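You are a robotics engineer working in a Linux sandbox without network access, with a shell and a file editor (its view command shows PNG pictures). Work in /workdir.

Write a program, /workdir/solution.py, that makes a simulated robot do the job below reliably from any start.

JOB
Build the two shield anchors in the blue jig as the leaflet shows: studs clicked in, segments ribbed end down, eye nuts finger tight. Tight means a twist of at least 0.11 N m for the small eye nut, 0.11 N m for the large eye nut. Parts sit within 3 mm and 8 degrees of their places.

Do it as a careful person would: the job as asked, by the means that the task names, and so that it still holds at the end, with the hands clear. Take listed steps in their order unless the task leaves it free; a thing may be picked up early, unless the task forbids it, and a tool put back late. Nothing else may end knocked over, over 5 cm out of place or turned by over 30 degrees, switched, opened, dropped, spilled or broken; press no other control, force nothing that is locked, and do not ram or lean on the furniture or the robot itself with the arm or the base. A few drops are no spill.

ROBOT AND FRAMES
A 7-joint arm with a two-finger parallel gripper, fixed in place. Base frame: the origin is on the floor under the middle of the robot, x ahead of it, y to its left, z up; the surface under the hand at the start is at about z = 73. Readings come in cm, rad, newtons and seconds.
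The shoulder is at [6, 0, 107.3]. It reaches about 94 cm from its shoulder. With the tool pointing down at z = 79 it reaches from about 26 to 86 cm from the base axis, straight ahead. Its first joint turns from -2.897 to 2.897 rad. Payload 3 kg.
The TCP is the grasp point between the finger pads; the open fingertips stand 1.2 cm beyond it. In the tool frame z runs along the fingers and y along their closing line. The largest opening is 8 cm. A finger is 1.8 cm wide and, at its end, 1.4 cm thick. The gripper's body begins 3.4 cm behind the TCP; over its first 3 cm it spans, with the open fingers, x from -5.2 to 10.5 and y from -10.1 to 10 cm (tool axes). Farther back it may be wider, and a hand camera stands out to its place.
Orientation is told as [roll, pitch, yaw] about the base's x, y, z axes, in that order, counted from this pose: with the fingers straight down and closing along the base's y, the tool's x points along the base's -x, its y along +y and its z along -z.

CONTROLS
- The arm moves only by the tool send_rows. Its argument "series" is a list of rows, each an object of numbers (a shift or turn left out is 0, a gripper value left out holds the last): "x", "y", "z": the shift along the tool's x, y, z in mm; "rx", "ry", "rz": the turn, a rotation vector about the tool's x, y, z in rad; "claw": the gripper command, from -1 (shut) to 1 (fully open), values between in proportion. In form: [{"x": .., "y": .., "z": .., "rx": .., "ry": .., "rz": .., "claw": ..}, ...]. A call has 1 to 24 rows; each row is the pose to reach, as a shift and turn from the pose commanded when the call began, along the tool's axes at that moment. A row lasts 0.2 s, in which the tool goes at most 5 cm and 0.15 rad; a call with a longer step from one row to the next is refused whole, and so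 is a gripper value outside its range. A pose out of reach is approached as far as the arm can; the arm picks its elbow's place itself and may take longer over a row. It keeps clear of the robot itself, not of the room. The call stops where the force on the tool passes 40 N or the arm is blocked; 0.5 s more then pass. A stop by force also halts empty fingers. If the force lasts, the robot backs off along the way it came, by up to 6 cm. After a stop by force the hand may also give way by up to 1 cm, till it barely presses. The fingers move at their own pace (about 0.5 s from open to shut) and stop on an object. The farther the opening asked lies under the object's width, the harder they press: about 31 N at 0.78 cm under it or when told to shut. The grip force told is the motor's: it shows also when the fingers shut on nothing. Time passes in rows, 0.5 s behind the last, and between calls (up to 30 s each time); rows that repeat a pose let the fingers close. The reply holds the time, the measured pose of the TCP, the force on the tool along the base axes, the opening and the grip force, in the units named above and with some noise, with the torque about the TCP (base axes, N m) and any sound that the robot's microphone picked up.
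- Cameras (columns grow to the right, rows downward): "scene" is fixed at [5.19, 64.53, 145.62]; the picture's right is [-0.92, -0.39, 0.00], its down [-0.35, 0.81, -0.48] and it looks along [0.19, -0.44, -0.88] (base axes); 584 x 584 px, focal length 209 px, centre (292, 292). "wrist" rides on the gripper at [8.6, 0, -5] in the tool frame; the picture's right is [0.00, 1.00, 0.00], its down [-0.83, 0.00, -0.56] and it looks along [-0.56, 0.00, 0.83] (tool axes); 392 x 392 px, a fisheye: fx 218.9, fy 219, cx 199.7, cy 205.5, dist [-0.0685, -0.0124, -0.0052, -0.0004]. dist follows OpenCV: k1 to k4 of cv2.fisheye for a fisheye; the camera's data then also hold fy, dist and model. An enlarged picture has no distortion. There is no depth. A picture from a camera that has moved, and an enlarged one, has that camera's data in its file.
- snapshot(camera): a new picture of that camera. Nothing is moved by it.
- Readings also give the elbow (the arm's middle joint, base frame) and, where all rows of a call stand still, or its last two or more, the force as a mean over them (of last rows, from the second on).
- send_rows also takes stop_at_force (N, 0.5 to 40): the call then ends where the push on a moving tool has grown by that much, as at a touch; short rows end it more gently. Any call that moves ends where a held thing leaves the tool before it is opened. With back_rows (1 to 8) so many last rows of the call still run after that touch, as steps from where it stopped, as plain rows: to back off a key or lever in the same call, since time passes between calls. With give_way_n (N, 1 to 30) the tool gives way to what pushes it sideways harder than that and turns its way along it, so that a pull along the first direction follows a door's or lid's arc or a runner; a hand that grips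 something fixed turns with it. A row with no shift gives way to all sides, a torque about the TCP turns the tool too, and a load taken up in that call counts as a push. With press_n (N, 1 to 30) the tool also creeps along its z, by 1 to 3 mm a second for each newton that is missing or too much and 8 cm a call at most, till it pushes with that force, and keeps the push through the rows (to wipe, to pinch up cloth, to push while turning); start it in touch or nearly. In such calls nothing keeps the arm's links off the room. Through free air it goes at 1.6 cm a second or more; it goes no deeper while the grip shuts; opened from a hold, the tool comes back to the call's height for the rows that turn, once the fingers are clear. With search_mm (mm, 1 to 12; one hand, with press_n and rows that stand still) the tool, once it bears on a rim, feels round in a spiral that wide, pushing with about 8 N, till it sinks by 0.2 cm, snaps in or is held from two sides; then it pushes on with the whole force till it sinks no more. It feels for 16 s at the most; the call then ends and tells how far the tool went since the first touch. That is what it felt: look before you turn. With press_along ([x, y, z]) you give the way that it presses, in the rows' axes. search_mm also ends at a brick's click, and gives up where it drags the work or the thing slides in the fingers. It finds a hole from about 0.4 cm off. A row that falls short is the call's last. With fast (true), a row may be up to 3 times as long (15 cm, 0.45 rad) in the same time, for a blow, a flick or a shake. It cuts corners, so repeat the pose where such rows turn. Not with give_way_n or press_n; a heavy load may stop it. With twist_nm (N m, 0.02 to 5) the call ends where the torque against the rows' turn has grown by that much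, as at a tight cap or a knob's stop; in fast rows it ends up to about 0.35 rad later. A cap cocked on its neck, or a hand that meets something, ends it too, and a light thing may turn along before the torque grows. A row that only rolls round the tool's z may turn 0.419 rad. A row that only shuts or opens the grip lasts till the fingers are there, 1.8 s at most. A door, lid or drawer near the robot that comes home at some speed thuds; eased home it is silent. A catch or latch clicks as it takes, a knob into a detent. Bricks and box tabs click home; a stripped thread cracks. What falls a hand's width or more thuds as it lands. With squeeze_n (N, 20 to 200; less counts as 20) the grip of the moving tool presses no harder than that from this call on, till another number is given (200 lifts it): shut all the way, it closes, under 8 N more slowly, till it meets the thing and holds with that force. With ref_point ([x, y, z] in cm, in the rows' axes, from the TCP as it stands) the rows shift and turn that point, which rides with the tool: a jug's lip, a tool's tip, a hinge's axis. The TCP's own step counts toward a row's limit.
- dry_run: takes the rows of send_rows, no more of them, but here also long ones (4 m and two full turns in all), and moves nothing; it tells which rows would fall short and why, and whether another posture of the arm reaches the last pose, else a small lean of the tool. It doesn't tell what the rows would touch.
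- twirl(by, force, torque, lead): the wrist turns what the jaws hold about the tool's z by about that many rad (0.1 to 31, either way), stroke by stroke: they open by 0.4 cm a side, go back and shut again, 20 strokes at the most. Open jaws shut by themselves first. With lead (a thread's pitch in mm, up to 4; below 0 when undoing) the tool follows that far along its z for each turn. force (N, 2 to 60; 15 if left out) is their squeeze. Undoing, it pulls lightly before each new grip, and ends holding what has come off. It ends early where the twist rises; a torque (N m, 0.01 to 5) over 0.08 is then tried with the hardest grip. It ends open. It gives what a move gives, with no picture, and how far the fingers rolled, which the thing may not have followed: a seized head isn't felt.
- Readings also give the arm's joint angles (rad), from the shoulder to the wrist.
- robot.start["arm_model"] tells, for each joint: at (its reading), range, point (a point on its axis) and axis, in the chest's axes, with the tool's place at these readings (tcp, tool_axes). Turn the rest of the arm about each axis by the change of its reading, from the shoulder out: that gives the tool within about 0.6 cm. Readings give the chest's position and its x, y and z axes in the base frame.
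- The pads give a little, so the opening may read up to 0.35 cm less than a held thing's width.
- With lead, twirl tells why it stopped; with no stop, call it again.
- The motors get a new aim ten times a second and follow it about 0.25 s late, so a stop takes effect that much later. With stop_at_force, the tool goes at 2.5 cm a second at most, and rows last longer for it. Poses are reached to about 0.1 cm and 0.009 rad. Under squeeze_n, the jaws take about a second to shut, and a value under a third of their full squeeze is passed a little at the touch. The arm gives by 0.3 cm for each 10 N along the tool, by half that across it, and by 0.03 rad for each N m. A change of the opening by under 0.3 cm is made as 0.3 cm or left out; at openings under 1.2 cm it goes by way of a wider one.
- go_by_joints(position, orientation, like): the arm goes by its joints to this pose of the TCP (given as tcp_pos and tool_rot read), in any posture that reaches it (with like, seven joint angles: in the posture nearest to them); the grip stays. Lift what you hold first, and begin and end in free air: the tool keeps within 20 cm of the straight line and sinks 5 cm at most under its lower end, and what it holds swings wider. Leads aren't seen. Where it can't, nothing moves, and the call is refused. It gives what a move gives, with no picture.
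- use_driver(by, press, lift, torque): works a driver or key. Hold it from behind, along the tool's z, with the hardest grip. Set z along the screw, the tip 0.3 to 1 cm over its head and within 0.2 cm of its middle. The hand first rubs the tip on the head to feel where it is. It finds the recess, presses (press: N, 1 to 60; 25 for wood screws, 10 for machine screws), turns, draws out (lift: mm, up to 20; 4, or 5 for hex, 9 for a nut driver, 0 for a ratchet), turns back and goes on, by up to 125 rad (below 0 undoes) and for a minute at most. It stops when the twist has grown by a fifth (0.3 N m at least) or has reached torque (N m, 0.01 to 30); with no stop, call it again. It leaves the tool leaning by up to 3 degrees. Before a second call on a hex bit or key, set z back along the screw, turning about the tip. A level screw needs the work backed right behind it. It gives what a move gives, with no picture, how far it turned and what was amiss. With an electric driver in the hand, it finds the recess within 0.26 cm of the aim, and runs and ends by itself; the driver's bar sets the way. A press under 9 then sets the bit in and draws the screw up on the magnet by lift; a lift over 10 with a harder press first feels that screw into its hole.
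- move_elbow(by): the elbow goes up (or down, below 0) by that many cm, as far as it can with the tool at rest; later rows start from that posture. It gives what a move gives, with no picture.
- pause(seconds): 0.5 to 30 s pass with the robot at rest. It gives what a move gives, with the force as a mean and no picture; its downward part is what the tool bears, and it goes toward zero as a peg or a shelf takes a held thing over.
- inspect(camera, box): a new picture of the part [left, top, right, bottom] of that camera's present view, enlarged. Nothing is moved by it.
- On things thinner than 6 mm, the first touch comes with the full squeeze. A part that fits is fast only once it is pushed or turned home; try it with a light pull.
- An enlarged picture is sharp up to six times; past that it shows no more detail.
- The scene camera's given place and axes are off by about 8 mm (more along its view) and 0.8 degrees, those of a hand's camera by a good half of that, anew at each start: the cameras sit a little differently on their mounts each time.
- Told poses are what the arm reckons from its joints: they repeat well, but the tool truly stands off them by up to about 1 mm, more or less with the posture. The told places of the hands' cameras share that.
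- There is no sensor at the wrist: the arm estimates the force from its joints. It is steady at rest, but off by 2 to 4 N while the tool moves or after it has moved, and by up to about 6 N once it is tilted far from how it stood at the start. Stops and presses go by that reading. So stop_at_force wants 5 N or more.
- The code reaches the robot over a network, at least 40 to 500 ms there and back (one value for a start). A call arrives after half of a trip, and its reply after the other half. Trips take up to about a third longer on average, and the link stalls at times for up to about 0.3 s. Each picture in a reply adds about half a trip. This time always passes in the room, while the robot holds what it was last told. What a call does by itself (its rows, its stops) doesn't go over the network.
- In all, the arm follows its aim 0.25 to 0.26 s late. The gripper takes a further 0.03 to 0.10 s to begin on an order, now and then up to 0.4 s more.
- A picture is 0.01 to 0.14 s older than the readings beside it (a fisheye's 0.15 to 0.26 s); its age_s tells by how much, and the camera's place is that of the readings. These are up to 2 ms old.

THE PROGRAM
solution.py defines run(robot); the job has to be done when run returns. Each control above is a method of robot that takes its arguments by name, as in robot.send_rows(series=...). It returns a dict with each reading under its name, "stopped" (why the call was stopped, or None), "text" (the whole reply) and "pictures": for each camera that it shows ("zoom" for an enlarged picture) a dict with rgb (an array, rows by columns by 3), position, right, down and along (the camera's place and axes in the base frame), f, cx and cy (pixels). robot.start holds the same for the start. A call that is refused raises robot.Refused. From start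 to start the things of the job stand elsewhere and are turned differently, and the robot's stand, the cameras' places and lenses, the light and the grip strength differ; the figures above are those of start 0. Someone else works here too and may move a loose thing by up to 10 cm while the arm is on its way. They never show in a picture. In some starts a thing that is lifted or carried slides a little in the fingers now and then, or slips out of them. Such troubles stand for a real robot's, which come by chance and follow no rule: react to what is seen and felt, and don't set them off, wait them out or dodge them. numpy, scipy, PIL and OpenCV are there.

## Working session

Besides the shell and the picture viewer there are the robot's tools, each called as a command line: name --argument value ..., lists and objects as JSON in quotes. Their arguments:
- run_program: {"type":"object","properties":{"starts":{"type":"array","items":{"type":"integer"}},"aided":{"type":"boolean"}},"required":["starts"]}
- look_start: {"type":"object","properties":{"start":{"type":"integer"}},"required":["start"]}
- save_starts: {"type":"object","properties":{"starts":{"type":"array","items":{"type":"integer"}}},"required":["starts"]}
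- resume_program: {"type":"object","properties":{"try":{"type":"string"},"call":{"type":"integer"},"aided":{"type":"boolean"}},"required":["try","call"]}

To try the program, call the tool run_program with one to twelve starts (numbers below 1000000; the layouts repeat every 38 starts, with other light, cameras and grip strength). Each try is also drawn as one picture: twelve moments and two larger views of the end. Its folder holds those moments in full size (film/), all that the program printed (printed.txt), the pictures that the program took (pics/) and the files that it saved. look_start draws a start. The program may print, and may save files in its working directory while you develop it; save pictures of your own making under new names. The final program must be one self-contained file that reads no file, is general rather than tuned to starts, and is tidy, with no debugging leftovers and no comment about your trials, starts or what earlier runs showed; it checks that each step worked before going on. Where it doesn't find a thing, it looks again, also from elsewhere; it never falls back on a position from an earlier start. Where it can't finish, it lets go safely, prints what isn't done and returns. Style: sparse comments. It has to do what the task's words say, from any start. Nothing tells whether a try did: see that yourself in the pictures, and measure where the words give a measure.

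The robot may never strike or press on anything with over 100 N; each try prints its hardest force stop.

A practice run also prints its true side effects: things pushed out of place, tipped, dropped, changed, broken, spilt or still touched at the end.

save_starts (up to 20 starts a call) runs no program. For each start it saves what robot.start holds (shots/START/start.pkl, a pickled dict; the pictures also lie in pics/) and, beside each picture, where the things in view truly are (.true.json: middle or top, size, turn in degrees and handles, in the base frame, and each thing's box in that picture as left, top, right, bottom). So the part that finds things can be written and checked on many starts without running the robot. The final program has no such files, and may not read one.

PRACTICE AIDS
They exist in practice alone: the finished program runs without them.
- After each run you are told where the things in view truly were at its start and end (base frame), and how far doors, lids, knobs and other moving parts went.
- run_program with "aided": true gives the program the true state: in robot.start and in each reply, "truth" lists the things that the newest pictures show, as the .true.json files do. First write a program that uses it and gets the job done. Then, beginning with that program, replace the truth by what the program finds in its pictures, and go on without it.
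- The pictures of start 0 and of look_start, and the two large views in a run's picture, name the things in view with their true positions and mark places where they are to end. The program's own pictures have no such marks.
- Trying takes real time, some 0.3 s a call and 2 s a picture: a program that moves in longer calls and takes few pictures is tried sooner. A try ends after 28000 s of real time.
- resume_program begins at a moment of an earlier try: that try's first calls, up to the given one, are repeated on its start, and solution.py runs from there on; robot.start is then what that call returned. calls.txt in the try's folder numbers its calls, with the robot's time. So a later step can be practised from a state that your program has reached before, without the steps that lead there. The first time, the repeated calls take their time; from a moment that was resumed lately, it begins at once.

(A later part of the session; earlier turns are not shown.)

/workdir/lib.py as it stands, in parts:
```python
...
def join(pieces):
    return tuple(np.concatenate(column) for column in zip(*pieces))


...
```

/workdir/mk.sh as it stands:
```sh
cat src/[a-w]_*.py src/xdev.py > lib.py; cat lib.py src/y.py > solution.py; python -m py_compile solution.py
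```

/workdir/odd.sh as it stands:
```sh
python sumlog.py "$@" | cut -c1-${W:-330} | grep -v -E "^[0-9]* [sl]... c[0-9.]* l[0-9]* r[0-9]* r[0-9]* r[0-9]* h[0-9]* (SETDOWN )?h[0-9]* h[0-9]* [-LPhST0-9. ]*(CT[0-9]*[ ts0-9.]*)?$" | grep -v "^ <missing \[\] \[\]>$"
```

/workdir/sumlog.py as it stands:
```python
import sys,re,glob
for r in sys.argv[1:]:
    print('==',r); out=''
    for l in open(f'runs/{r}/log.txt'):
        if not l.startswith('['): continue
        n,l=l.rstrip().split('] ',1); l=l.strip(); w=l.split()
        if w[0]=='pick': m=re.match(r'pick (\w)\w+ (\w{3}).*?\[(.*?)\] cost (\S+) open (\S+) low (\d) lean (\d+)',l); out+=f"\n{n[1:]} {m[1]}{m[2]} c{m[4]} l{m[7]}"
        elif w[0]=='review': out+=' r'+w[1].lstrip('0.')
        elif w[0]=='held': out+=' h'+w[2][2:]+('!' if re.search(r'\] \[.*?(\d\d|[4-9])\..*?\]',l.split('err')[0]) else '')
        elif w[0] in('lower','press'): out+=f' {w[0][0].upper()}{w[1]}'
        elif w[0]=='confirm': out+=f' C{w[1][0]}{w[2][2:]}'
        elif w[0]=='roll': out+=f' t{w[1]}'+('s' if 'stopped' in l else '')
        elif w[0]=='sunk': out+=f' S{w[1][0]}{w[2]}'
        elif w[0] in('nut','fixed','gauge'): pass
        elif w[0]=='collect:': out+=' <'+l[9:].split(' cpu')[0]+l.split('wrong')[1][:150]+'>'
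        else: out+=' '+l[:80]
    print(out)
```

resume_program --try "045_start211" --call 476

```text
start 211: the program ran to its end; ended at 866 s after 162 calls; force stops 0; side effects: none; picture: runs/053_start211/film.png
truly, at the start (base frame, cm): small shield segment middle [4.0, 76.5, 77.6], turned -43.0 degrees; small shield segment middle [7.6, 73.1, 77.6], turned -43.0 degrees; small shield segment middle [11.3, 69.7, 77.6], turned -43.0 degrees; small spring band middle [21.3, 44.6, 73.5], turned -81.0 degrees; small shield ferrule middle [-3.8, 59.3, 74.5], turned -109.0 degrees; small shield washer middle [9.9, 60.0, 74.8], turned -43.0 degrees; large shield segment middle [35.4, 62.6, 77.3], turned -116.0 degrees; large shield segment middle [48.1, 30.6, 78.2], turned 86.0 degrees; large shield segment middle [62.1, 19.9, 77.3], turned 63.0 degrees; large spring band middle [71.8, 37.4, 73.5], turned -178.0 degrees; large shield ferrule middle [46.4, 53.1, 73.6], turned -130.0 degrees; large shield washer middle [52.5, 22.5, 74.8], turned -44.0 degrees; small cone stud middle [15.7, 65.6, 79.3], turned -43.0 degrees; small eye nut middle [28.7, 73.0, 74.2], turned 154.0 degrees; large cone stud middle [58.5, 27.9, 80.1], turned -44.0 degrees; large eye nut middle [47.1, 17.4, 75.4], turned -33.0 degrees
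truly, at the end (base frame, cm): small shield segment middle [28.4, 56.7, 79.7], turned -45.0 degrees; small shield segment middle [27.8, 54.9, 79.7], turned -165.0 degrees; small shield segment middle [26.4, 56.2, 79.7], turned 75.0 degrees; small spring band middle [21.3, 44.6, 73.5], turned -81.0 degrees; small shield ferrule middle [-3.8, 59.3, 74.5], turned -109.0 degrees; small shield washer middle [9.9, 60.0, 74.8], turned -43.0 degrees; large shield segment middle [35.4, 47.1, 80.3], turned 74.0 degrees; large shield segment middle [37.2, 45.3, 80.3], turned -165.0 degrees; large shield segment middle [37.6, 47.5, 80.3], turned -45.0 degrees; large spring band middle [71.8, 37.4, 73.5], turned -178.0 degrees; large shield ferrule middle [46.4, 53.1, 73.6], turned -130.0 degrees; large shield washer middle [52.5, 22.5, 74.8], turned -44.0 degrees; small cone stud middle [27.6, 55.9, 79.8], turned -46.0 degrees; small eye nut middle [53.8, 46.7, 74.2], turned -1.0 degrees; large cone stud middle [36.8, 46.7, 80.6], turned -16.0 degrees; large eye nut middle [47.1, 17.4, 75.4], turned -33.0 degrees
[]
the large segment slipped out
[48] collect: missing [] cpu 6 settles 6 wrong [] [('small eye nut', 0.83, [53.8, 46.8, 74.2], 106), ('large segment', 0.79, [39.6, 59.8, 73.7], 93)]
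[48] pick large segment [-0.8 11.3  0.7] cost 8.6 open 4.8 low 0 lean 4
[61] RECOVER the large segment slipped out
[106] collect: missing [] cpu 14 settles 15 wrong [] [('large segment', 0.81, [39.3, 59.3, 73.6], 93)]
[106] pick large segment [-0.6 10.8  0.7] cost 4.1 open 4.8 low 0 lean 3
[120]   held w2.73 0.69 (wide 0.69) [-0.03  0.01 -0.02] [ 0.  0. -0.] 
[120]   SETDOWN
[125]   held w2.73 0.71 (wide 0.71) [0.06 0.01 0.02] [ 0.  1. -0.] 
[127]   held w2.73 0.60 (wide 0.62) [ 0.    0.   -0.01] [ 0. -0. -0.] 
[130]   lower 0.15 from [-0.04  0.06  0.87] to [0.02 0.  ] [-0. -0. -2.] stopped in row 6: the force on the tool changed by []
[133] pick large segment [42.5 11.   4.3] cost 0.0 open 4.8 low 0 lean 0
[148]   held w2.76 0.67 (wide 0.69) [-0.02  0.02 -0.03] [-0.  0.  0.] 
[150]   held w2.76 0.64 (wide 0.66) [ 0.01 -0.   -0.01] [ 0. -0.  0.] 
[152]   held w2.76 0.60 (wide 0.62) [ 0.02  0.01 -0.02] [-0. -0.  0.] 
[156]   lower 1.29 from [-0.1  -0.01  2.3 ] to [-0.06  0.05] [ 0.  0. -2.] stopped in row 9: the force on the tool changed by []
[162]   confirm True 0.61 [ 6.3  -0.12  3.09]
```

```bash
cd /workdir; export OMP_NUM_THREADS=1; cat t23.py; python - <<'EOF'
import glob
best={}
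for d in sorted(glob.glob('runs/0[34]*_start*')):
    n=int(d.split('/')[1][:3])
    if 35<=n<=46 and glob.glob(d+'/survey*m.pkl'): best[int(d.split('start')[1])%38]=d.split('/')[1]
print(len(best)); open('tmp/all38.txt','w').write(' '.join(best[k] for k in sorted(best)))
EOF
cat tmp/all38.txt
```

```text
from t9 import *
# perturbation check of surveyed states
for name in sys.argv[2:]:
  for seed in range(int(sys.argv[1])):
    R,b=bench(name,0); g=np.random.default_rng(seed)
    if b.missing(): R,b=bench(name,1)
    if b.missing() or b.built: print(name,'incomplete'); break
    d=.25*heading(b.kin.bearing(b.frame.p))+g.normal(0,.12,3)*[1,1,0]; b.kin.points-=d; b.kin.tool=b.kin.tool.shifted(-d)
    b.loose=[Body(p.shape,p.pose.shifted(g.normal(0,.07,3)*[1,1,0])).turned(g.normal(0,.03)*EZ) for p in b.loose]
    B=Dry(b); B.out=[]; t=time.time(); B.TRIES=12
    B.scout.find_furniture=B.scout.find_jig=B.scout.complete=lambda:0; B.recover=lambda e:e.args[0]=='shoved' or (_ for _ in ()).throw(Stuck(e.args[0]))
    try: B.build()
    except Stuck as e: B.out.append(f"!!{e}")
    print(name,round(time.time()-t),' '.join(x if x[:2]!='RE' else x.split('[')[0][3:] for x in B.out),flush=True)
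38
041_start114 044_start153 044_start154 041_start117 044_start156 041_start119 043_start6 044_start159 044_start160 043_start9 044_start162 043_start11 043_start12 044_start165 043_start14 043_start15 044_start168 043_start17 044_start170 043_start19 046_start210 046_start211 044_start174 035_start23 044_start176 043_start25 044_start178 039_start27 043_start28 039_start29 042_start144 039_start31 035_start32 043_start33 039_start34 039_start35 041_start150 039_start37
```

```bash
cd /workdir; export OMP_NUM_THREADS=1; A=($(cat tmp/all38.txt)); (python t23.py 3 ${A[@]:0:19} > tmp/p1.txt 2>&1 &  python t23.py 3 ${A[@]:19} > tmp/p2.txt 2>&1; wait); cat tmp/p1.txt tmp/p2.txt | awk '{$2=""; print}' | uniq -c | cut -c1-200
```

```text
      2 041_start114  sseg1.0 seye2.6
      1 041_start114  sseg1.0 seye1.8
      2 044_start153  seye1.2
      1 044_start153 
      1 044_start154  sseg1.0 Lseg1.5
      1 044_start154  sseg3.7 Lseg1.5
      1 044_start154  sseg1.0 Lseg1.5
      1 041_start117  seye0.8 Leye1.9
      1 041_start117  seye0.8 Leye1.5
      1 041_start117  seye0.8 Leye1.7
      3 044_start156 
      3 041_start119  sseg1.0
      2 043_start6  Lseg0.0 sban1.2 sseg1.0
      1 043_start6  Lseg0.0 sban1.5 sseg1.0
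      3 044_start159  sseg1.0
      3 044_start160  Leye5.2
      3 043_start9  Leye1.8
      2 044_start162  sseg1.2 SHOVE8[ 5. -5.] Leye3.0
      1 044_start162  sseg1.2 Leye5.7
      3 043_start11 
      3 043_start12 
      1 044_start165  Lseg3.8 Lseg1.1 Leye0.4
      2 044_start165  Leye0.4
      1 043_start14 
      1 043_start14  Lseg0.1 sban0.5
      1 043_start14 
      3 043_start15 
      1 044_start168  sfer0.8 sseg1.0 seye3.2 Leye5.2
      2 044_start168  sfer1.4 sseg1.0 seye3.2 Leye5.2
      1 043_start17  sseg1.0 seye2.1
      1 043_start17  sseg1.0 seye1.3
      1 043_start17  sseg1.0 seye1.4
      1 044_start170  Lseg5.3 sseg4.2 Lseg1.9 Lseg2.8 Lseg2.1 seye3.7
      2 044_start170  Lseg5.3 sseg4.4 Lseg1.9 Lseg2.8 Lseg2.1 seye3.7
      1 043_start19  sseg1.0 seye3.1
      2 043_start19  seye3.1
      1 046_start210  sseg1.4 seye3.8
      2 046_start210  sseg1.4 seye5.6
      3 046_start211 
      1 044_start174  sseg1.0 Lseg4.7 Leye1.8
      2 044_start174  sseg1.0 Lseg4.7 Leye1.7
      1 035_start23  sseg1.0
      2 035_start23  sseg1.0 seye0.9
      1 044_start176  DRAG:Leye6.0[-6. 6. 0.] Leye3.6
      1 044_start176  DRAG:Leye5.7[-6. 6. 0.] Leye3.6
      1 044_start176  DRAG:Leye5.7[-6. 6. 0.] Leye3.4
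      1 043_start25  Lseg2.3 Lseg1.3 seye1.7
      1 043_start25  Lseg2.3 Lseg1.3 seye1.5
      1 043_start25  Lseg2.3 Lseg1.6 seye1.8
      2 044_start178  Lseg1.4 Leye2.6
      1 044_start178  Lseg1.4 Leye1.8
      1 039_start27  sseg1.0
      2 039_start27  sseg1.0 seye3.5
      1 043_start28  seye0.8
      2 043_start28  sseg1.0 seye0.8
      3 039_start29 
      1 042_start144 
      1 039_start31  Leye5.5
      1 039_start31  Leye5.4
      1 039_start31  Leye5.5
      3 035_start32  sseg1.0
      1 043_start33  seye3.1 seye2.6
      2 043_start33  seye2.7 seye2.6
      3 039_start34  sseg1.0
      1 039_start35  sseg1.5 Leye1.5
      1 039_start35  sseg1.6 Leye0.8
      1 039_start35  sseg1.5 Leye0.8
      2 041_start150  sseg1.0 seye2.4 seye2.4
      1 041_start150  sseg1.0 seye2.4
      3 039_start37  sseg1.0 Lseg1.2 seye3.6
```

```bash
cd /workdir; export OMP_NUM_THREADS=1; python t23.py 3 039_start30 041_start144; ./mk.sh; df -h . | tail -1
```

```text
039_start30 5 sseg1.0
039_start30 5 sseg1.0
039_start30 5 sseg1.0
041_start144 5 sseg1.0
041_start144 6 sseg1.0
041_start144 5 sseg1.0
/dev/vda        252G  9.2G   72G  12% /
```

run_program --starts '[212,213,214,215,216,217,218,219,220,221,222,238]'

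```text
start 212: the program ran to its end; ended at 1499 s after 882 calls; force stops 0; side effects: none; picture: runs/054_start212/film.png
truly, at the start (base frame, cm): small shield segment middle [28.6, 65.0, 77.6], turned -41.0 degrees; small shield segment middle [32.4, 61.7, 77.6], turned -41.0 degrees; small shield segment middle [36.2, 58.4, 77.6], turned -41.0 degrees; small spring band middle [35.0, 30.8, 73.5], turned 70.0 degrees; small shield ferrule middle [47.8, 46.6, 73.6], turned -91.0 degrees; small shield washer middle [35.1, 48.7, 74.8], turned -41.0 degrees; large shield segment middle [57.8, 18.4, 74.2], turned 177.0 degrees; large shield segment middle [70.2, 18.2, 78.2], turned -46.0 degrees; large shield segment middle [73.7, 14.6, 78.2], turned -46.0 degrees; large spring band middle [40.4, 18.5, 73.5], turned 0.0 degrees; large shield ferrule middle [77.6, 32.6, 73.6], turned -147.0 degrees; large shield washer middle [71.7, 5.0, 74.8], turned -46.0 degrees; small cone stud middle [40.7, 54.4, 79.3], turned -41.0 degrees; small eye nut middle [29.8, 38.5, 74.7], turned -43.0 degrees; large cone stud middle [77.8, 10.2, 80.1], turned -46.0 degrees; large eye nut middle [81.6, 3.2, 74.8], turned 63.0 degrees
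truly, at the end (base frame, cm): small shield segment middle [45.5, 37.2, 79.7], turned -165.0 degrees; small spring band middle [45.2, 38.2, 80.2], turned 85.0 degrees; small shield washer middle [45.2, 38.2, 83.7], turned -61.0 degrees; large shield segment middle [54.7, 27.8, 80.3], turned -165.0 degrees; large shield segment middle [53.3, 29.3, 80.3], turned 75.0 degrees; large spring band middle [54.5, 29.0, 80.2], turned 15.0 degrees; large shield ferrule middle [54.5, 29.0, 84.2], turned -149.0 degrees; large shield washer middle [54.5, 29.1, 84.9], turned -16.0 degrees; small eye nut middle [45.2, 38.2, 86.9], turned -99.0 degrees; large cone stud middle [54.4, 29.0, 80.6], turned -29.0 degrees; large eye nut middle [54.4, 29.0, 88.8], turned 57.0 degrees; shield anchor leaflet middle [62.7, 62.3, 86.3], turned -52.0 degrees; large shield parts board middle [66.8, 10.1, 74.3], turned -46.0 degrees
Both anchors are built and tight.
real 1155 cpu 132 MB 333

start 213: the program ran to its end; ended at 1108 s after 819 calls; force stops 0; side effects: none; picture: runs/054_start213/film.png
truly, at the start (base frame, cm): small shield segment middle [34.8, 65.0, 77.6], turned -44.0 degrees; small shield segment middle [38.4, 61.5, 77.6], turned -44.0 degrees; small shield segment middle [42.0, 58.0, 77.6], turned -44.0 degrees; small spring band middle [21.7, 52.0, 74.4], turned 163.0 degrees; small shield ferrule middle [33.2, 26.5, 73.6], turned -176.0 degrees; small shield washer middle [40.3, 48.4, 74.8], turned -44.0 degrees; large shield segment middle [48.1, 5.8, 77.3], turned 159.0 degrees; large shield segment middle [73.6, 15.6, 78.2], turned -45.0 degrees; large shield segment middle [75.7, 9.6, 78.2], turned -32.0 degrees; large spring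 band middle [70.2, -7.5, 74.1], turned -113.0 degrees; large shield ferrule middle [56.7, 16.8, 73.6], turned 5.0 degrees; large shield washer middle [75.3, 2.5, 74.8], turned -45.0 degrees; small cone stud middle [46.2, 53.8, 79.3], turned -44.0 degrees; small eye nut middle [48.4, 19.8, 74.2], turned 72.0 degrees; large cone stud middle [81.3, 7.8, 80.1], turned -45.0 degrees; large eye nut middle [85.4, 1.5, 74.5], turned -116.0 degrees
truly, at the end (base frame, cm): small shield segment middle [49.1, 33.7, 79.7], turned -166.0 degrees; small spring band middle [48.8, 34.7, 80.2], turned 133.0 degrees; small shield washer middle [48.7, 34.7, 83.7], turned -60.0 degrees; large shield segment middle [58.3, 24.3, 80.3], turned -165.0 degrees; large shield segment middle [56.8, 25.8, 80.3], turned 75.0 degrees; large spring band middle [58.0, 25.5, 80.2], turned -135.0 degrees; large shield ferrule middle [58.0, 25.5, 84.2], turned -41.0 degrees; large shield washer middle [58.0, 25.5, 84.9], turned -16.0 degrees; small cone stud middle [48.8, 34.7, 79.8], turned -59.0 degrees; small eye nut middle [48.8, 34.7, 86.9], turned 173.0 degrees; large eye nut middle [58.0, 25.5, 88.8], turned 26.0 degrees; shield anchor leaflet middle [78.3, 42.9, 86.3], turned -42.0 degrees; large shield parts board middle [70.3, 7.4, 74.3], turned -45.0 degrees
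Both anchors are built and tight.
real 867 cpu 54 MB 313

start 214: the program ran to its end; ended at 1243 s after 825 calls; force stops 0; side effects: none; picture: runs/054_start214/film.png
truly, at the start (base frame, cm): small shield segment middle [34.6, 59.1, 77.6], turned -45.0 degrees; small shield segment middle [38.1, 55.6, 77.6], turned -45.0 degrees; small shield segment middle [41.6, 52.0, 77.6], turned -45.0 degrees; small spring band middle [26.6, 29.7, 73.5], turned 6.0 degrees; small shield ferrule middle [30.9, 49.4, 74.5], turned -73.0 degrees; small shield washer middle [39.7, 42.4, 74.8], turned -45.0 degrees; large shield segment middle [70.7, 24.0, 77.3], turned -67.0 degrees; large shield segment middle [77.9, 30.2, 77.3], turned -82.0 degrees; large shield segment middle [75.1, 3.9, 78.2], turned -55.0 degrees; large spring band middle [63.1, 32.0, 73.5], turned 164.0 degrees; large shield ferrule middle [56.3, 16.1, 73.6], turned 3.0 degrees; large shield washer middle [74.4, -3.9, 74.8], turned -50.0 degrees; small cone stud middle [45.8, 47.7, 79.3], turned -45.0 degrees; small eye nut middle [34.7, 34.9, 75.1], turned 45.0 degrees; large cone stud middle [80.8, 0.9, 80.1], turned -50.0 degrees; large eye nut middle [93.5, 10.4, 74.5], turned 136.0 degrees
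truly, at the end (base frame, cm): small shield segment middle [49.0, 33.7, 79.7], turned -165.0 degrees; small spring band middle [48.8, 34.7, 80.2], turned 1.0 degrees; small shield washer middle [48.8, 34.7, 83.7], turned -65.0 degrees; large shield segment middle [56.8, 25.8, 80.3], turned 75.0 degrees; large shield segment middle [58.3, 24.3, 80.3], turned -165.0 degrees; large spring band middle [58.0, 25.4, 80.2], turned 29.0 degrees; large shield ferrule middle [58.0, 25.5, 84.2], turned -12.0 degrees; large shield washer middle [58.0, 25.5, 84.9], turned -15.0 degrees; small eye nut middle [48.8, 34.7, 86.9], turned -109.0 degrees; large eye nut middle [58.0, 25.5, 88.8], turned 25.0 degrees; shield anchor leaflet middle [65.8, 54.7, 86.3], turned -39.0 degrees; small shield parts board middle [34.8, 47.4, 74.3], turned -45.0 degrees
Both anchors are built and tight.
real 960 cpu 62 MB 302

start 215: the program ran to its end; ended at 1332 s after 862 calls; force stops 0; side effects: none; picture: runs/054_start215/film.png
truly, at the start (base frame, cm): small shield segment middle [42.5, 62.4, 77.6], turned -46.0 degrees; small shield segment middle [46.0, 58.8, 77.6], turned -46.0 degrees; small shield segment middle [49.5, 55.2, 77.6], turned -46.0 degrees; small spring band middle [61.9, 65.9, 73.5], turned 31.0 degrees; small shield ferrule middle [28.5, 39.7, 73.6], turned 4.0 degrees; small shield washer middle [47.5, 45.6, 74.8], turned -46.0 degrees; large shield segment middle [70.2, 34.0, 77.3], turned 124.0 degrees; large shield segment middle [82.7, 22.0, 78.2], turned -30.0 degrees; large shield segment middle [87.7, 0.2, 77.3], turned 34.0 degrees; large spring band middle [66.3, 7.4, 73.5], turned 32.0 degrees; large shield ferrule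 middle [76.4, 13.1, 74.5], turned -136.0 degrees; large shield washer middle [87.1, 10.4, 74.8], turned -47.0 degrees; small cone stud middle [53.6, 50.8, 79.3], turned -46.0 degrees; small eye nut middle [45.6, 34.8, 74.3], turned -30.0 degrees; large cone stud middle [93.3, 15.5, 80.1], turned -47.0 degrees; large eye nut middle [80.0, 5.3, 75.4], turned -176.0 degrees
truly, at the end (base frame, cm): small shield segment middle [59.6, 37.2, 79.7], turned -165.0 degrees; small shield segment middle [58.4, 38.4, 79.7], turned 75.0 degrees; small spring band middle [59.4, 38.1, 80.2], turned -89.0 degrees; small shield washer middle [59.4, 38.2, 83.7], turned -60.0 degrees; large shield segment middle [67.4, 29.3, 80.3], turned 75.0 degrees; large shield segment middle [68.9, 27.8, 80.3], turned -166.0 degrees; large spring band middle [68.6, 28.9, 80.2], turned 62.0 degrees; large shield ferrule middle [68.6, 29.0, 84.2], turned -121.0 degrees; large shield washer middle [68.6, 29.0, 85.0], turned 0.0 degrees; small cone stud middle [59.4, 38.2, 79.8], turned -60.0 degrees; small eye nut middle [59.4, 38.2, 86.9], turned -171.0 degrees; large eye nut middle [68.6, 29.0, 88.8], turned 16.0 degrees; large shield parts board middle [82.3, 15.5, 74.3], turned -47.0 degrees; shield anchor leaflet middle [89.5, 48.7, 86.3], turned -40.0 degrees
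the small segment slipped out
Both anchors are built and tight.
real 1023 cpu 62 MB 318

start 216: the program ran to its end; ended at 1128 s after 829 calls; force stops 0; side effects: none; picture: runs/054_start216/film.png
truly, at the start (base frame, cm): small shield segment middle [35.6, 65.8, 77.6], turned -55.0 degrees; small shield segment middle [38.5, 61.7, 77.6], turned -55.0 degrees; small shield segment middle [41.4, 57.7, 77.6], turned -55.0 degrees; small spring band middle [56.2, 49.4, 73.5], turned -172.0 degrees; small shield ferrule middle [44.5, 24.4, 73.6], turned 88.0 degrees; small shield washer middle [38.0, 48.5, 74.8], turned -55.0 degrees; large shield segment middle [64.7, 37.1, 77.3], turned -121.0 degrees; large shield segment middle [66.9, 46.9, 77.3], turned 142.0 degrees; large shield segment middle [85.5, 23.8, 77.3], turned -3.0 degrees; large spring band middle [89.0, 10.7, 73.5], turned -152.0 degrees; large shield ferrule middle [62.7, 11.3, 74.5], turned 117.0 degrees; large shield washer middle [68.7, 8.4, 74.8], turned -56.0 degrees; small cone stud middle [44.8, 52.7, 79.3], turned -55.0 degrees; small eye nut middle [37.1, 33.7, 74.2], turned 119.0 degrees; large cone stud middle [75.6, 12.5, 80.1], turned -56.0 degrees; large eye nut middle [79.9, 29.9, 74.5], turned 48.0 degrees
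truly, at the end (base frame, cm): small shield segment middle [47.8, 42.0, 79.7], turned 75.0 degrees; small spring band middle [48.8, 41.7, 80.2], turned -165.0 degrees; small shield washer middle [48.8, 41.7, 83.7], turned -60.0 degrees; large shield segment middle [58.3, 31.4, 80.3], turned -165.0 degrees; large shield segment middle [56.8, 32.9, 80.3], turned 77.0 degrees; large spring band middle [58.0, 32.6, 80.2], turned 84.0 degrees; large shield ferrule middle [58.0, 32.6, 84.2], turned 158.0 degrees; large shield washer middle [58.0, 32.6, 84.9], turned -31.0 degrees; small eye nut middle [48.8, 41.7, 86.9], turned -97.0 degrees; large cone stud middle [58.0, 32.5, 80.6], turned -29.0 degrees; large eye nut middle [58.0, 32.5, 88.8], turned 27.0 degrees; large shield parts board middle [64.8, 14.2, 74.3], turned -56.0 degrees; small shield parts board middle [33.9, 54.2, 74.3], turned -55.0 degrees
Both anchors are built and tight.
real 888 cpu 54 MB 309

start 217: the program ran to its end; ended at 1373 s after 804 calls; force stops 0; side effects: none; picture: runs/054_start217/film.png
truly, at the start (base frame, cm): small shield segment middle [26.9, 69.4, 77.6], turned -45.0 degrees; small shield segment middle [30.5, 65.8, 77.6], turned -45.0 degrees; small shield segment middle [34.0, 62.3, 77.6], turned -45.0 degrees; small spring band middle [49.4, 56.1, 73.5], turned 99.0 degrees; small shield ferrule middle [41.8, 64.4, 73.6], turned -62.0 degrees; small shield washer middle [32.2, 52.7, 74.8], turned -45.0 degrees; large shield segment middle [66.1, 35.9, 77.3], turned 38.0 degrees; large shield segment middle [66.7, 15.4, 78.2], turned 43.0 degrees; large shield segment middle [73.0, 15.2, 78.2], turned -61.0 degrees; large spring band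 middle [36.6, 39.9, 73.5], turned 148.0 degrees; large shield ferrule middle [46.3, 28.9, 73.6], turned -155.0 degrees; large shield washer middle [68.6, 6.5, 74.8], turned -61.0 degrees; small cone stud middle [38.2, 58.0, 79.3], turned -45.0 degrees; small eye nut middle [17.2, 45.1, 74.2], turned -119.0 degrees; large cone stud middle [75.8, 10.0, 80.1], turned -61.0 degrees; large eye nut middle [60.0, 9.7, 75.4], turned 143.0 degrees
truly, at the end (base frame, cm): small spring band middle [45.2, 45.3, 80.2], turned 163.0 degrees; small shield washer middle [45.3, 45.2, 83.7], turned -60.0 degrees; large shield segment middle [53.3, 36.4, 80.3], turned 75.0 degrees; large shield segment middle [54.8, 34.9, 80.3], turned -165.0 degrees; large spring band middle [54.4, 36.1, 80.2], turned 163.0 degrees; large shield ferrule middle [54.5, 36.1, 84.2], turned -142.0 degrees; large shield washer middle [54.5, 36.1, 84.9], turned -32.0 degrees; small eye nut middle [45.3, 45.3, 86.9], turned -97.0 degrees; large cone stud middle [54.4, 36.1, 80.6], turned -45.0 degrees; large eye nut middle [54.4, 36.1, 88.8], turned 43.0 degrees; shield anchor leaflet middle [66.2, 66.6, 86.3], turned -55.0 degrees
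Both anchors are built and tight.
real 999 cpu 52 MB 307

start 218: the program ran to its end; ended at 1098 s after 763 calls; force stops 0; side effects: none; picture: runs/054_start218/film.png
truly, at the start (base frame, cm): small shield segment middle [26.9, 68.2, 77.6], turned -54.0 degrees; small shield segment middle [29.8, 64.2, 77.6], turned -54.0 degrees; small shield segment middle [32.8, 60.1, 77.6], turned -54.0 degrees; small spring band middle [17.1, 53.5, 74.4], turned 33.0 degrees; small shield ferrule middle [37.4, 39.9, 73.6], turned -84.0 degrees; small shield washer middle [29.5, 50.9, 74.8], turned -54.0 degrees; large shield segment middle [57.1, 47.4, 77.3], turned 113.0 degrees; large shield segment middle [65.9, 21.9, 78.2], turned -53.0 degrees; large shield segment middle [92.0, 18.4, 77.3], turned -75.0 degrees; large spring band middle [48.1, 19.5, 74.1], turned -161.0 degrees; large shield ferrule middle [58.9, 18.7, 74.5], turned -44.0 degrees; large shield washer middle [65.8, 8.7, 74.8], turned -53.0 degrees; small cone stud middle [36.3, 55.3, 79.3], turned -54.0 degrees; small eye nut middle [46.1, 63.2, 74.2], turned 167.0 degrees; large cone stud middle [72.4, 13.1, 80.1], turned -53.0 degrees; large eye nut middle [72.6, 36.8, 74.5], turned -178.0 degrees
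truly, at the end (base frame, cm): small shield segment middle [44.3, 45.5, 79.7], turned 76.0 degrees; small spring band middle [45.3, 45.2, 80.2], turned -11.0 degrees; small shield washer middle [45.3, 45.2, 83.7], turned -75.0 degrees; large shield segment middle [54.8, 34.9, 80.3], turned -166.0 degrees; large shield segment middle [53.3, 36.4, 80.3], turned 76.0 degrees; large spring band middle [54.5, 36.1, 80.2], turned 169.0 degrees; large shield ferrule middle [54.5, 36.1, 84.2], turned -30.0 degrees; large shield washer middle [54.5, 36.1, 85.0], turned -31.0 degrees; small eye nut middle [45.3, 45.3, 86.9], turned -96.0 degrees; large cone stud middle [54.4, 36.1, 80.6], turned -30.0 degrees; large eye nut middle [54.4, 36.1, 88.8], turned 45.0 degrees; shield anchor leaflet middle [69.8, 62.9, 86.3], turned -46.0 degrees; large shield parts board middle [61.5, 14.2, 74.3], turned -53.0 degrees; small shield parts board middle [25.4, 56.5, 74.3], turned -54.0 degrees
Both anchors are built and tight.
real 841 cpu 47 MB 283

start 219: the program ran to its end; ended at 1328 s after 768 calls; force stops 0; side effects: none; picture: runs/054_start219/film.png
truly, at the start (base frame, cm): small shield segment middle [21.8, 58.4, 77.6], turned -31.0 degrees; small shield segment middle [26.1, 55.9, 77.6], turned -31.0 degrees; small shield segment middle [30.4, 53.4, 77.6], turned -31.0 degrees; small spring band middle [47.9, 51.4, 73.5], turned 89.0 degrees; small shield ferrule middle [9.4, 46.3, 74.1], turned -88.0 degrees; small shield washer middle [31.0, 43.6, 74.8], turned -31.0 degrees; large shield segment middle [54.9, 40.6, 77.3], turned 50.0 degrees; large shield segment middle [70.1, 19.2, 78.2], turned -45.0 degrees; large shield segment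 middle [73.6, 15.6, 78.2], turned -45.0 degrees; large spring band middle [46.3, 10.3, 73.5], turned -61.0 degrees; large shield ferrule middle [63.5, 35.5, 73.6], turned -4.0 degrees; large shield washer middle [71.8, 6.0, 74.8], turned -45.0 degrees; small cone stud middle [35.5, 50.2, 79.3], turned -31.0 degrees; small eye nut middle [40.5, 58.6, 74.2], turned 134.0 degrees; large cone stud middle [77.8, 11.3, 80.1], turned -45.0 degrees; large eye nut middle [40.8, 22.3, 74.5], turned 153.0 degrees
truly, at the end (base frame, cm): small spring band middle [45.3, 38.2, 80.2], turned 133.0 degrees; small shield washer middle [45.2, 38.2, 83.7], turned -45.0 degrees; large shield segment middle [54.8, 27.8, 80.3], turned -165.0 degrees; large shield segment middle [53.3, 29.3, 80.3], turned 75.0 degrees; large spring band middle [54.4, 29.0, 80.2], turned -76.0 degrees; large shield ferrule middle [54.5, 29.0, 84.2], turned -4.0 degrees; large shield washer middle [54.4, 29.0, 84.9], turned -16.0 degrees; small eye nut middle [45.2, 38.2, 86.9], turned -101.0 degrees; large cone stud middle [54.4, 29.0, 80.6], turned -30.0 degrees; large eye nut middle [54.4, 29.0, 88.8], turned 40.0 degrees; shield anchor leaflet middle [67.3, 57.8, 86.3], turned -54.0 degrees; large shield parts board middle [66.8, 11.0, 74.3], turned -45.0 degrees
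Both anchors are built and tight.
real 972 cpu 50 MB 292

start 220: the program ran to its end; ended at 1347 s after 784 calls; force stops 0; side effects: none; picture: runs/054_start220/film.png
truly, at the start (base frame, cm): small shield segment middle [26.9, 55.2, 77.6], turned -45.0 degrees; small shield segment middle [30.5, 51.7, 77.6], turned -45.0 degrees; small shield segment middle [34.0, 48.2, 77.6], turned -45.0 degrees; small spring band middle [19.1, 33.7, 73.5], turned -139.0 degrees; small shield ferrule middle [31.7, 16.6, 73.6], turned -108.0 degrees; small shield washer middle [32.2, 38.5, 74.8], turned -45.0 degrees; large shield segment middle [48.3, 16.1, 77.3], turned -119.0 degrees; large shield segment middle [74.3, 18.8, 77.3], turned -52.0 degrees; large shield segment middle [81.7, -5.5, 77.3], turned -125.0 degrees; large spring band middle [70.4, -6.2, 74.4], turned 151.0 degrees; large shield ferrule middle [53.3, -4.2, 73.6], turned 11.0 degrees; large shield washer middle [71.6, 1.4, 74.8], turned -40.0 degrees; small cone stud middle [38.2, 43.8, 79.3], turned -45.0 degrees; small eye nut middle [43.7, 50.1, 74.2], turned -124.0 degrees; large cone stud middle [77.1, 7.2, 80.1], turned -40.0 degrees; large eye nut middle [92.2, 3.9, 74.5], turned -113.0 degrees
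truly, at the end (base frame, cm): small shield segment middle [45.5, 30.2, 79.7], turned -165.0 degrees; small shield segment middle [44.3, 31.4, 79.7], turned 75.0 degrees; small spring band middle [45.3, 31.1, 80.2], turned -88.0 degrees; small shield washer middle [45.3, 31.1, 83.7], turned -60.0 degrees; large shield segment middle [53.3, 22.2, 80.3], turned 75.0 degrees; large shield segment middle [54.8, 20.8, 80.3], turned -166.0 degrees; large spring band middle [54.4, 21.9, 80.2], turned -180.0 degrees; large shield ferrule middle [54.5, 21.9, 84.2], turned 40.0 degrees; large shield washer middle [54.5, 21.9, 84.9], turned -16.0 degrees; small cone stud middle [45.2, 31.1, 79.8], turned -56.0 degrees; small eye nut middle [45.2, 31.1, 86.9], turned -156.0 degrees; large cone stud middle [54.4, 21.9, 80.6], turned -15.0 degrees; large eye nut middle [54.4, 21.9, 88.8], turned 57.0 degrees; large shield parts board middle [66.2, 6.0, 74.3], turned -40.0 degrees; shield anchor leaflet middle [73.7, 43.4, 86.3], turned -45.0 degrees
Both anchors are built and tight.
real 997 cpu 51 MB 299

start 221: the program ran to its end; ended at 1381 s after 821 calls; force stops 0; side effects: none; picture: runs/054_start221/film.png
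truly, at the start (base frame, cm): small shield segment middle [14.3, 74.6, 77.6], turned -43.0 degrees; small shield segment middle [18.0, 71.2, 77.6], turned -43.0 degrees; small spring band middle [31.6, 67.1, 73.5], turned 134.0 degrees; small shield ferrule middle [24.1, 52.5, 73.6], turned 6.0 degrees; small shield washer middle [16.5, 61.5, 74.8], turned -43.0 degrees; large shield segment middle [26.6, 43.5, 77.3], turned 25.0 degrees; large shield segment middle [52.7, 25.1, 78.2], turned 88.0 degrees; large shield segment middle [62.6, 30.1, 78.2], turned -45.0 degrees; large spring band middle [51.4, 44.7, 73.5], turned 37.0 degrees; large shield ferrule middle [62.1, 44.5, 73.6], turned -106.0 degrees; large shield washer middle [60.7, 20.5, 74.8], turned -45.0 degrees; small cone stud middle [22.3, 67.1, 79.3], turned -43.0 degrees; small eye nut middle [10.5, 55.9, 75.1], turned 72.0 degrees; large cone stud middle [66.7, 25.8, 80.1], turned -45.0 degrees; large eye nut middle [78.8, 31.7, 74.5], turned 117.0 degrees; large shield parts board middle [55.8, 25.5, 74.3], turned -45.0 degrees
truly, at the end (base frame, cm): small shield segment middle [34.9, 54.9, 79.7], turned -165.0 degrees; small spring band middle [34.6, 55.9, 80.2], turned 180.0 degrees; small shield washer middle [34.7, 55.9, 83.7], turned -60.0 degrees; large shield segment middle [44.1, 45.5, 80.3], turned -165.0 degrees; large shield segment middle [42.7, 47.0, 80.3], turned 75.0 degrees; large spring band middle [43.8, 46.7, 80.2], turned -42.0 degrees; large shield ferrule middle [43.9, 46.7, 84.2], turned -107.0 degrees; large shield washer middle [43.9, 46.7, 84.9], turned -16.0 degrees; small eye nut middle [34.6, 55.9, 86.9], turned -100.0 degrees; large cone stud middle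 [43.8, 46.7, 80.6], turned -31.0 degrees; large eye nut middle [43.8, 46.7, 88.8], turned 56.0 degrees; shield anchor leaflet middle [46.7, 72.4, 86.3], turned -45.0 degrees
truly, parts that move: desk fan vanes turns from 0 (shut) to 180 (open) degrees: 0 at the start, 0 to 0 on the way, 0 at the end
Both anchors are built and tight.
real 1014 cpu 55 MB 304

start 222: the program ran to its end; ended at 1462 s after 804 calls; force stops 0; side effects: none; picture: runs/054_start222/film.png
truly, at the start (base frame, cm): small shield segment middle [23.4, 74.4, 77.6], turned -45.0 degrees; small shield segment middle [27.0, 70.9, 77.6], turned -45.0 degrees; small shield segment middle [30.5, 67.4, 77.6], turned -45.0 degrees; small spring band middle [37.3, 53.8, 73.9], turned -53.0 degrees; small shield ferrule middle [7.7, 57.8, 73.6], turned -61.0 degrees; small shield washer middle [28.8, 57.8, 74.8], turned -45.0 degrees; large shield segment middle [46.2, 26.8, 77.3], turned -163.0 degrees; large shield segment middle [56.9, 52.0, 77.3], turned 6.0 degrees; large shield segment middle [70.9, 35.6, 77.3], turned 106.0 degrees; large spring band middle [44.3, 58.9, 73.5], turned 54.0 degrees; large shield ferrule middle [55.0, 8.6, 73.6], turned 67.0 degrees; large shield washer middle [68.2, 16.6, 74.8], turned -45.0 degrees; small cone stud middle [34.7, 63.1, 79.3], turned -45.0 degrees; small eye nut middle [30.0, 38.0, 74.2], turned 169.0 degrees; large cone stud middle [74.2, 21.9, 80.1], turned -45.0 degrees; large eye nut middle [83.2, 37.5, 74.5], turned -30.0 degrees
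truly, at the end (base frame, cm): small shield segment middle [42.0, 47.8, 79.7], turned -165.0 degrees; small spring band middle [41.7, 48.8, 80.2], turned 77.0 degrees; small shield washer middle [41.7, 48.8, 83.7], turned -60.0 degrees; large shield segment middle [51.2, 38.4, 80.3], turned -166.0 degrees; large shield segment middle [49.7, 39.9, 80.3], turned 75.0 degrees; large spring band middle [50.9, 39.6, 80.2], turned 18.0 degrees; large shield ferrule middle [51.0, 39.7, 84.2], turned 98.0 degrees; large shield washer middle [50.9, 39.7, 84.9], turned -15.0 degrees; small cone stud middle [41.7, 48.8, 79.8], turned -44.0 degrees; small eye nut middle [41.7, 48.8, 86.9], turned -171.0 degrees; large cone stud middle [50.9, 39.6, 80.6], turned -15.0 degrees; large eye nut middle [50.9, 39.6, 88.8], turned 55.0 degrees; shield anchor leaflet middle [61.7, 70.9, 86.3], turned -46.0 degrees; small shield parts board middle [23.8, 62.7, 74.3], turned -45.0 degrees; large shield parts board middle [63.3, 21.6, 74.3], turned -45.0 degrees
Both anchors are built and tight.
real 1057 cpu 51 MB 304

start 238: the program ran to its end; ended at 1437 s after 833 calls; force stops 0; side effects: none; picture: runs/054_start238/film.png
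truly, at the start (base frame, cm): small shield segment middle [34.1, 63.8, 77.6], turned -24.0 degrees; small shield segment middle [38.6, 61.7, 77.6], turned -24.0 degrees; small shield segment middle [43.2, 59.7, 77.6], turned -24.0 degrees; small spring band middle [27.3, 35.7, 73.5], turned -74.0 degrees; small shield ferrule middle [59.6, 44.1, 73.6], turned 66.0 degrees; small shield washer middle [45.0, 50.1, 74.8], turned -24.0 degrees; large shield segment middle [55.4, 16.9, 77.3], turned -91.0 degrees; large shield segment middle [74.2, 27.4, 77.3], turned 56.0 degrees; large shield segment middle [77.3, 12.4, 78.2], turned -49.0 degrees; large spring band middle [72.3, 33.4, 73.5], turned -4.0 degrees; large shield ferrule middle [59.9, 1.1, 74.1], turned 115.0 degrees; large shield washer middle [74.9, 2.9, 74.8], turned -49.0 degrees; small cone stud middle [48.6, 57.2, 79.3], turned -24.0 degrees; small eye nut middle [40.4, 24.4, 74.2], turned -102.0 degrees; large cone stud middle [81.2, 7.8, 80.1], turned -49.0 degrees; large eye nut middle [89.3, 23.9, 74.5], turned -19.0 degrees
truly, at the end (base frame, cm): small shield segment middle [51.3, 38.4, 79.7], turned 75.0 degrees; small spring band middle [52.3, 38.2, 80.2], turned -74.0 degrees; small shield washer middle [52.3, 38.2, 83.7], turned -31.0 degrees; large shield segment middle [60.4, 29.3, 80.3], turned 75.0 degrees; large shield segment middle [61.8, 27.8, 80.3], turned -165.0 degrees; large spring band middle [61.5, 29.0, 80.2], turned 10.0 degrees; large shield ferrule middle [61.5, 29.1, 84.2], turned 149.0 degrees; large shield washer middle [61.5, 29.0, 84.9], turned -15.0 degrees; small eye nut middle [52.3, 38.2, 86.9], turned -101.0 degrees; large eye nut middle [61.5, 29.0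, 88.8], turned 23.0 degrees; large shield parts board middle [70.3, 8.2, 74.3], turned -49.0 degrees; shield anchor leaflet middle [67.3, 62.6, 86.3], turned -46.0 degrees
the small segment slipped out
the large ferrule slipped out
Both anchors are built and tight.
real 1043 cpu 56 MB 292
```

```bash
cd /workdir; export OMP_NUM_THREADS=1; W=200 bash odd.sh $(ls runs | grep ^054) 2>&1 | head -60; grep -c REFUSED runs/054*/log.txt | tr '\n' ' '
```

```text
== 054_start212
514 lban c0.2 l0 r70 r67 r70 h65 h66 h67 L1.88 L1.65 P0.70 h64! SF-0.30 h64 h66 L1.91 L0.64 h66! SF-0.64 h74 h75 L1.85 L0.22 h65! SF-1.13 h69 h68 L1.93 L0.06 h59 ST-1.25 L-0.48 CT70
693 seye c2.6 l28 r70 r71 r69 h64 REFUSED {'position': [44.56, 38.1, 97.11], 'orientation': [-0.9, -1.56, 1.17], ' h66 h64 L0.08 h63 ST-0.33 CT64 t2.19 t3.05 t3.00 t3.00 t3.00 t3.00 t3.01 t1.16s t0.04
== 054_start213
475 lban c0.1 l21 r75 r73 r66 h65 h66 h67 L1.87 L1.70 P-0.06 h57! SF-1.49 h66! h66 L1.86 L0.01 h56 ST-1.30 L-0.64 CT62
== 054_start214
421 sban c0.3 l8 r62 r65 r63 h66 h64 h65 L1.95 L1.66 P1.24 h59! SF0.12 h66 h63 L1.91 L0.02 h58 ST-1.28 L-0.62 CT67
694 leye c5.7 l44 r53 r49 r58 DRAG [-6.364  6.364  0.   ] L0.05
== 054_start215
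314 sseg c0.9 l0 r33 r41 r69 RECOVER the small segment slipped out <missing [] [] [('small segment', 0.9, [42.5, 62.4, 77.5], 0), ('small segment', 0.91, [45.9, 58.7, 77.5], 0)]>
339 sseg c1.1 l8 r34 r42 r64 h66 h67! h66 L1.12 CT61
482 sban c1.2 l38 r69 r64 r68 h69 h72 h72 L1.88 L1.60 P0.07 h68! SF-1.00 h69 h69 L1.86 L-0.01 h64 ST-1.32 L-0.67 CT67
== 054_start216
448 sban c0.0 l0 r66 r67 r62 h68 h68 h69 L1.89 L1.66 P-1.30 h63! ST-2.50 L-0.66 CT64
479 lban c0.6 l15 r64 r69 r65 h70 h72 h72 L1.96 L1.60 P1.02 h61! SF-0.01 h62 h64 L1.84 L1.63 P-0.85 h66 ST-1.86 L-0.52 CT67
639 seye c0.9 l16 r66 r73 r69 h62! h66 h65 L0.08 h67 ST-0.33 CT65 t2.11 t3.03 t2.94 t2.95 t2.94 t2.95 t2.93 t1.15s t0.03s
== 054_start217
== 054_start218
385 sban c0.0 l0 r73 r73 r65 h66 h66 h67 L1.91 L1.68 P-1.22 h69! SF-2.49 h67 h67 L1.93 L-0.02 h66 ST-1.31 L-0.63 CT74
== 054_start219
444 lban c0.1 l0 r63 r67 r63 h63 h65 h65 L1.92 L1.66 P1.36 h65! SF0.15 h68 h65 L1.90 L-0.04 h57 ST-1.34 L-0.56 CT70
== 054_start220
430 sban c0.3 l8 r66 r70 r65 h69 h71 h69 L1.85 L1.63 P0.91 h66! SF-0.07 h68 h66 L1.86 L1.66 P-1.35 h69 ST-2.50 L-0.67 CT69
472 lban c0.0 l0 r65 r69 r67 h65 h68 h69 L1.95 L1.65 P-1.00 h70! ST-2.27 L-0.69 CT71
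== 054_start221
464 lban c1.0 l15 r73 r65 r68 REPLAN
473 lban c1.3 l15 r73 r63 r69 REPLAN
== 054_start222
436 sban c2.2 l16 r61 r70 r69 h67 h70 h70 L1.99 L1.66 P1.29 h65! SF0.01 h63 h64 L1.90 L1.68 P-1.66 h60 ST-2.76 L-1.11 CT74
479 lban c0.0 l0 r70 r72 r69 h68 h70 h69 L1.94 L1.66 P0.37 h57! SF-0.72 h65 h66 L1.89 L0.10 h67! ST-1.00 L-0.04 h67 ST-0.64 CT69
== 054_start238
291 sseg c1.2 l8 r52 r49 r65 h65 SETDOWN RECOVER the small segment slipped out <missing [] [] [('small segment', 0.81, [36.5, 50.3, 77.6], 0)]>
528 lfer c0.3 l17 r42 r47 r63 h61 RECOVER the large ferrule slipped out <missing [] [] [('large ferrule', 0.8, [60.8, 9.2, 74.5], 0)]>
runs/054_start212/log.txt:1 runs/054_start213/log.txt:0 runs/054_start214/log.txt:0 runs/054_start215/log.txt:0 runs/054_start216/log.txt:0 runs/054_start217/log.txt:0 runs/054_start218/log.txt:0 runs/054_start219/log.txt:0 runs/054_start220/log.txt:0 runs/054_start221/log.txt:0 runs/054_start222/log.txt:0 runs/054_start238/log.txt:0 
```

```bash
cd /workdir; cat src/[a-w]_*.py > solution.py; cp -r src tmp/src_055; awk 'length>120' solution.py | wc -l; python -m pyflakes solution.py 2>&1 | head; grep -n "open(\|pickle\|DEBUG\|truth\|#" solution.py | grep -v -- "# -----"; head -24 solution.py; wc -l solution.py
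```

```text
0
python3.13: No module named pyflakes
101:# Each solid gives its signed distance and its edges (points, tangents) as seen from an eye.
434:    MAST = (-16, 16.5)  # the camera mast on the robot's stand
"""Builds two shield anchors in the blue jig.

The wrist camera finds things by fitting their models to the edges in its pictures. Each part is picked up,
measured in the fingers, fitted by touch and checked by eye. Lengths are in cm, angles in rad.
"""
import collections
import contextlib
import functools
import itertools
import warnings

import cv2
import numpy as np
from scipy import ndimage
from scipy.optimize import least_squares
from scipy.spatial.transform import Rotation

DEG = np.pi / 180
EX, EY, EZ = np.eye(3)


# ---------------------------------------------------------------- poses

def rot(vector):
2206 solution.py
```

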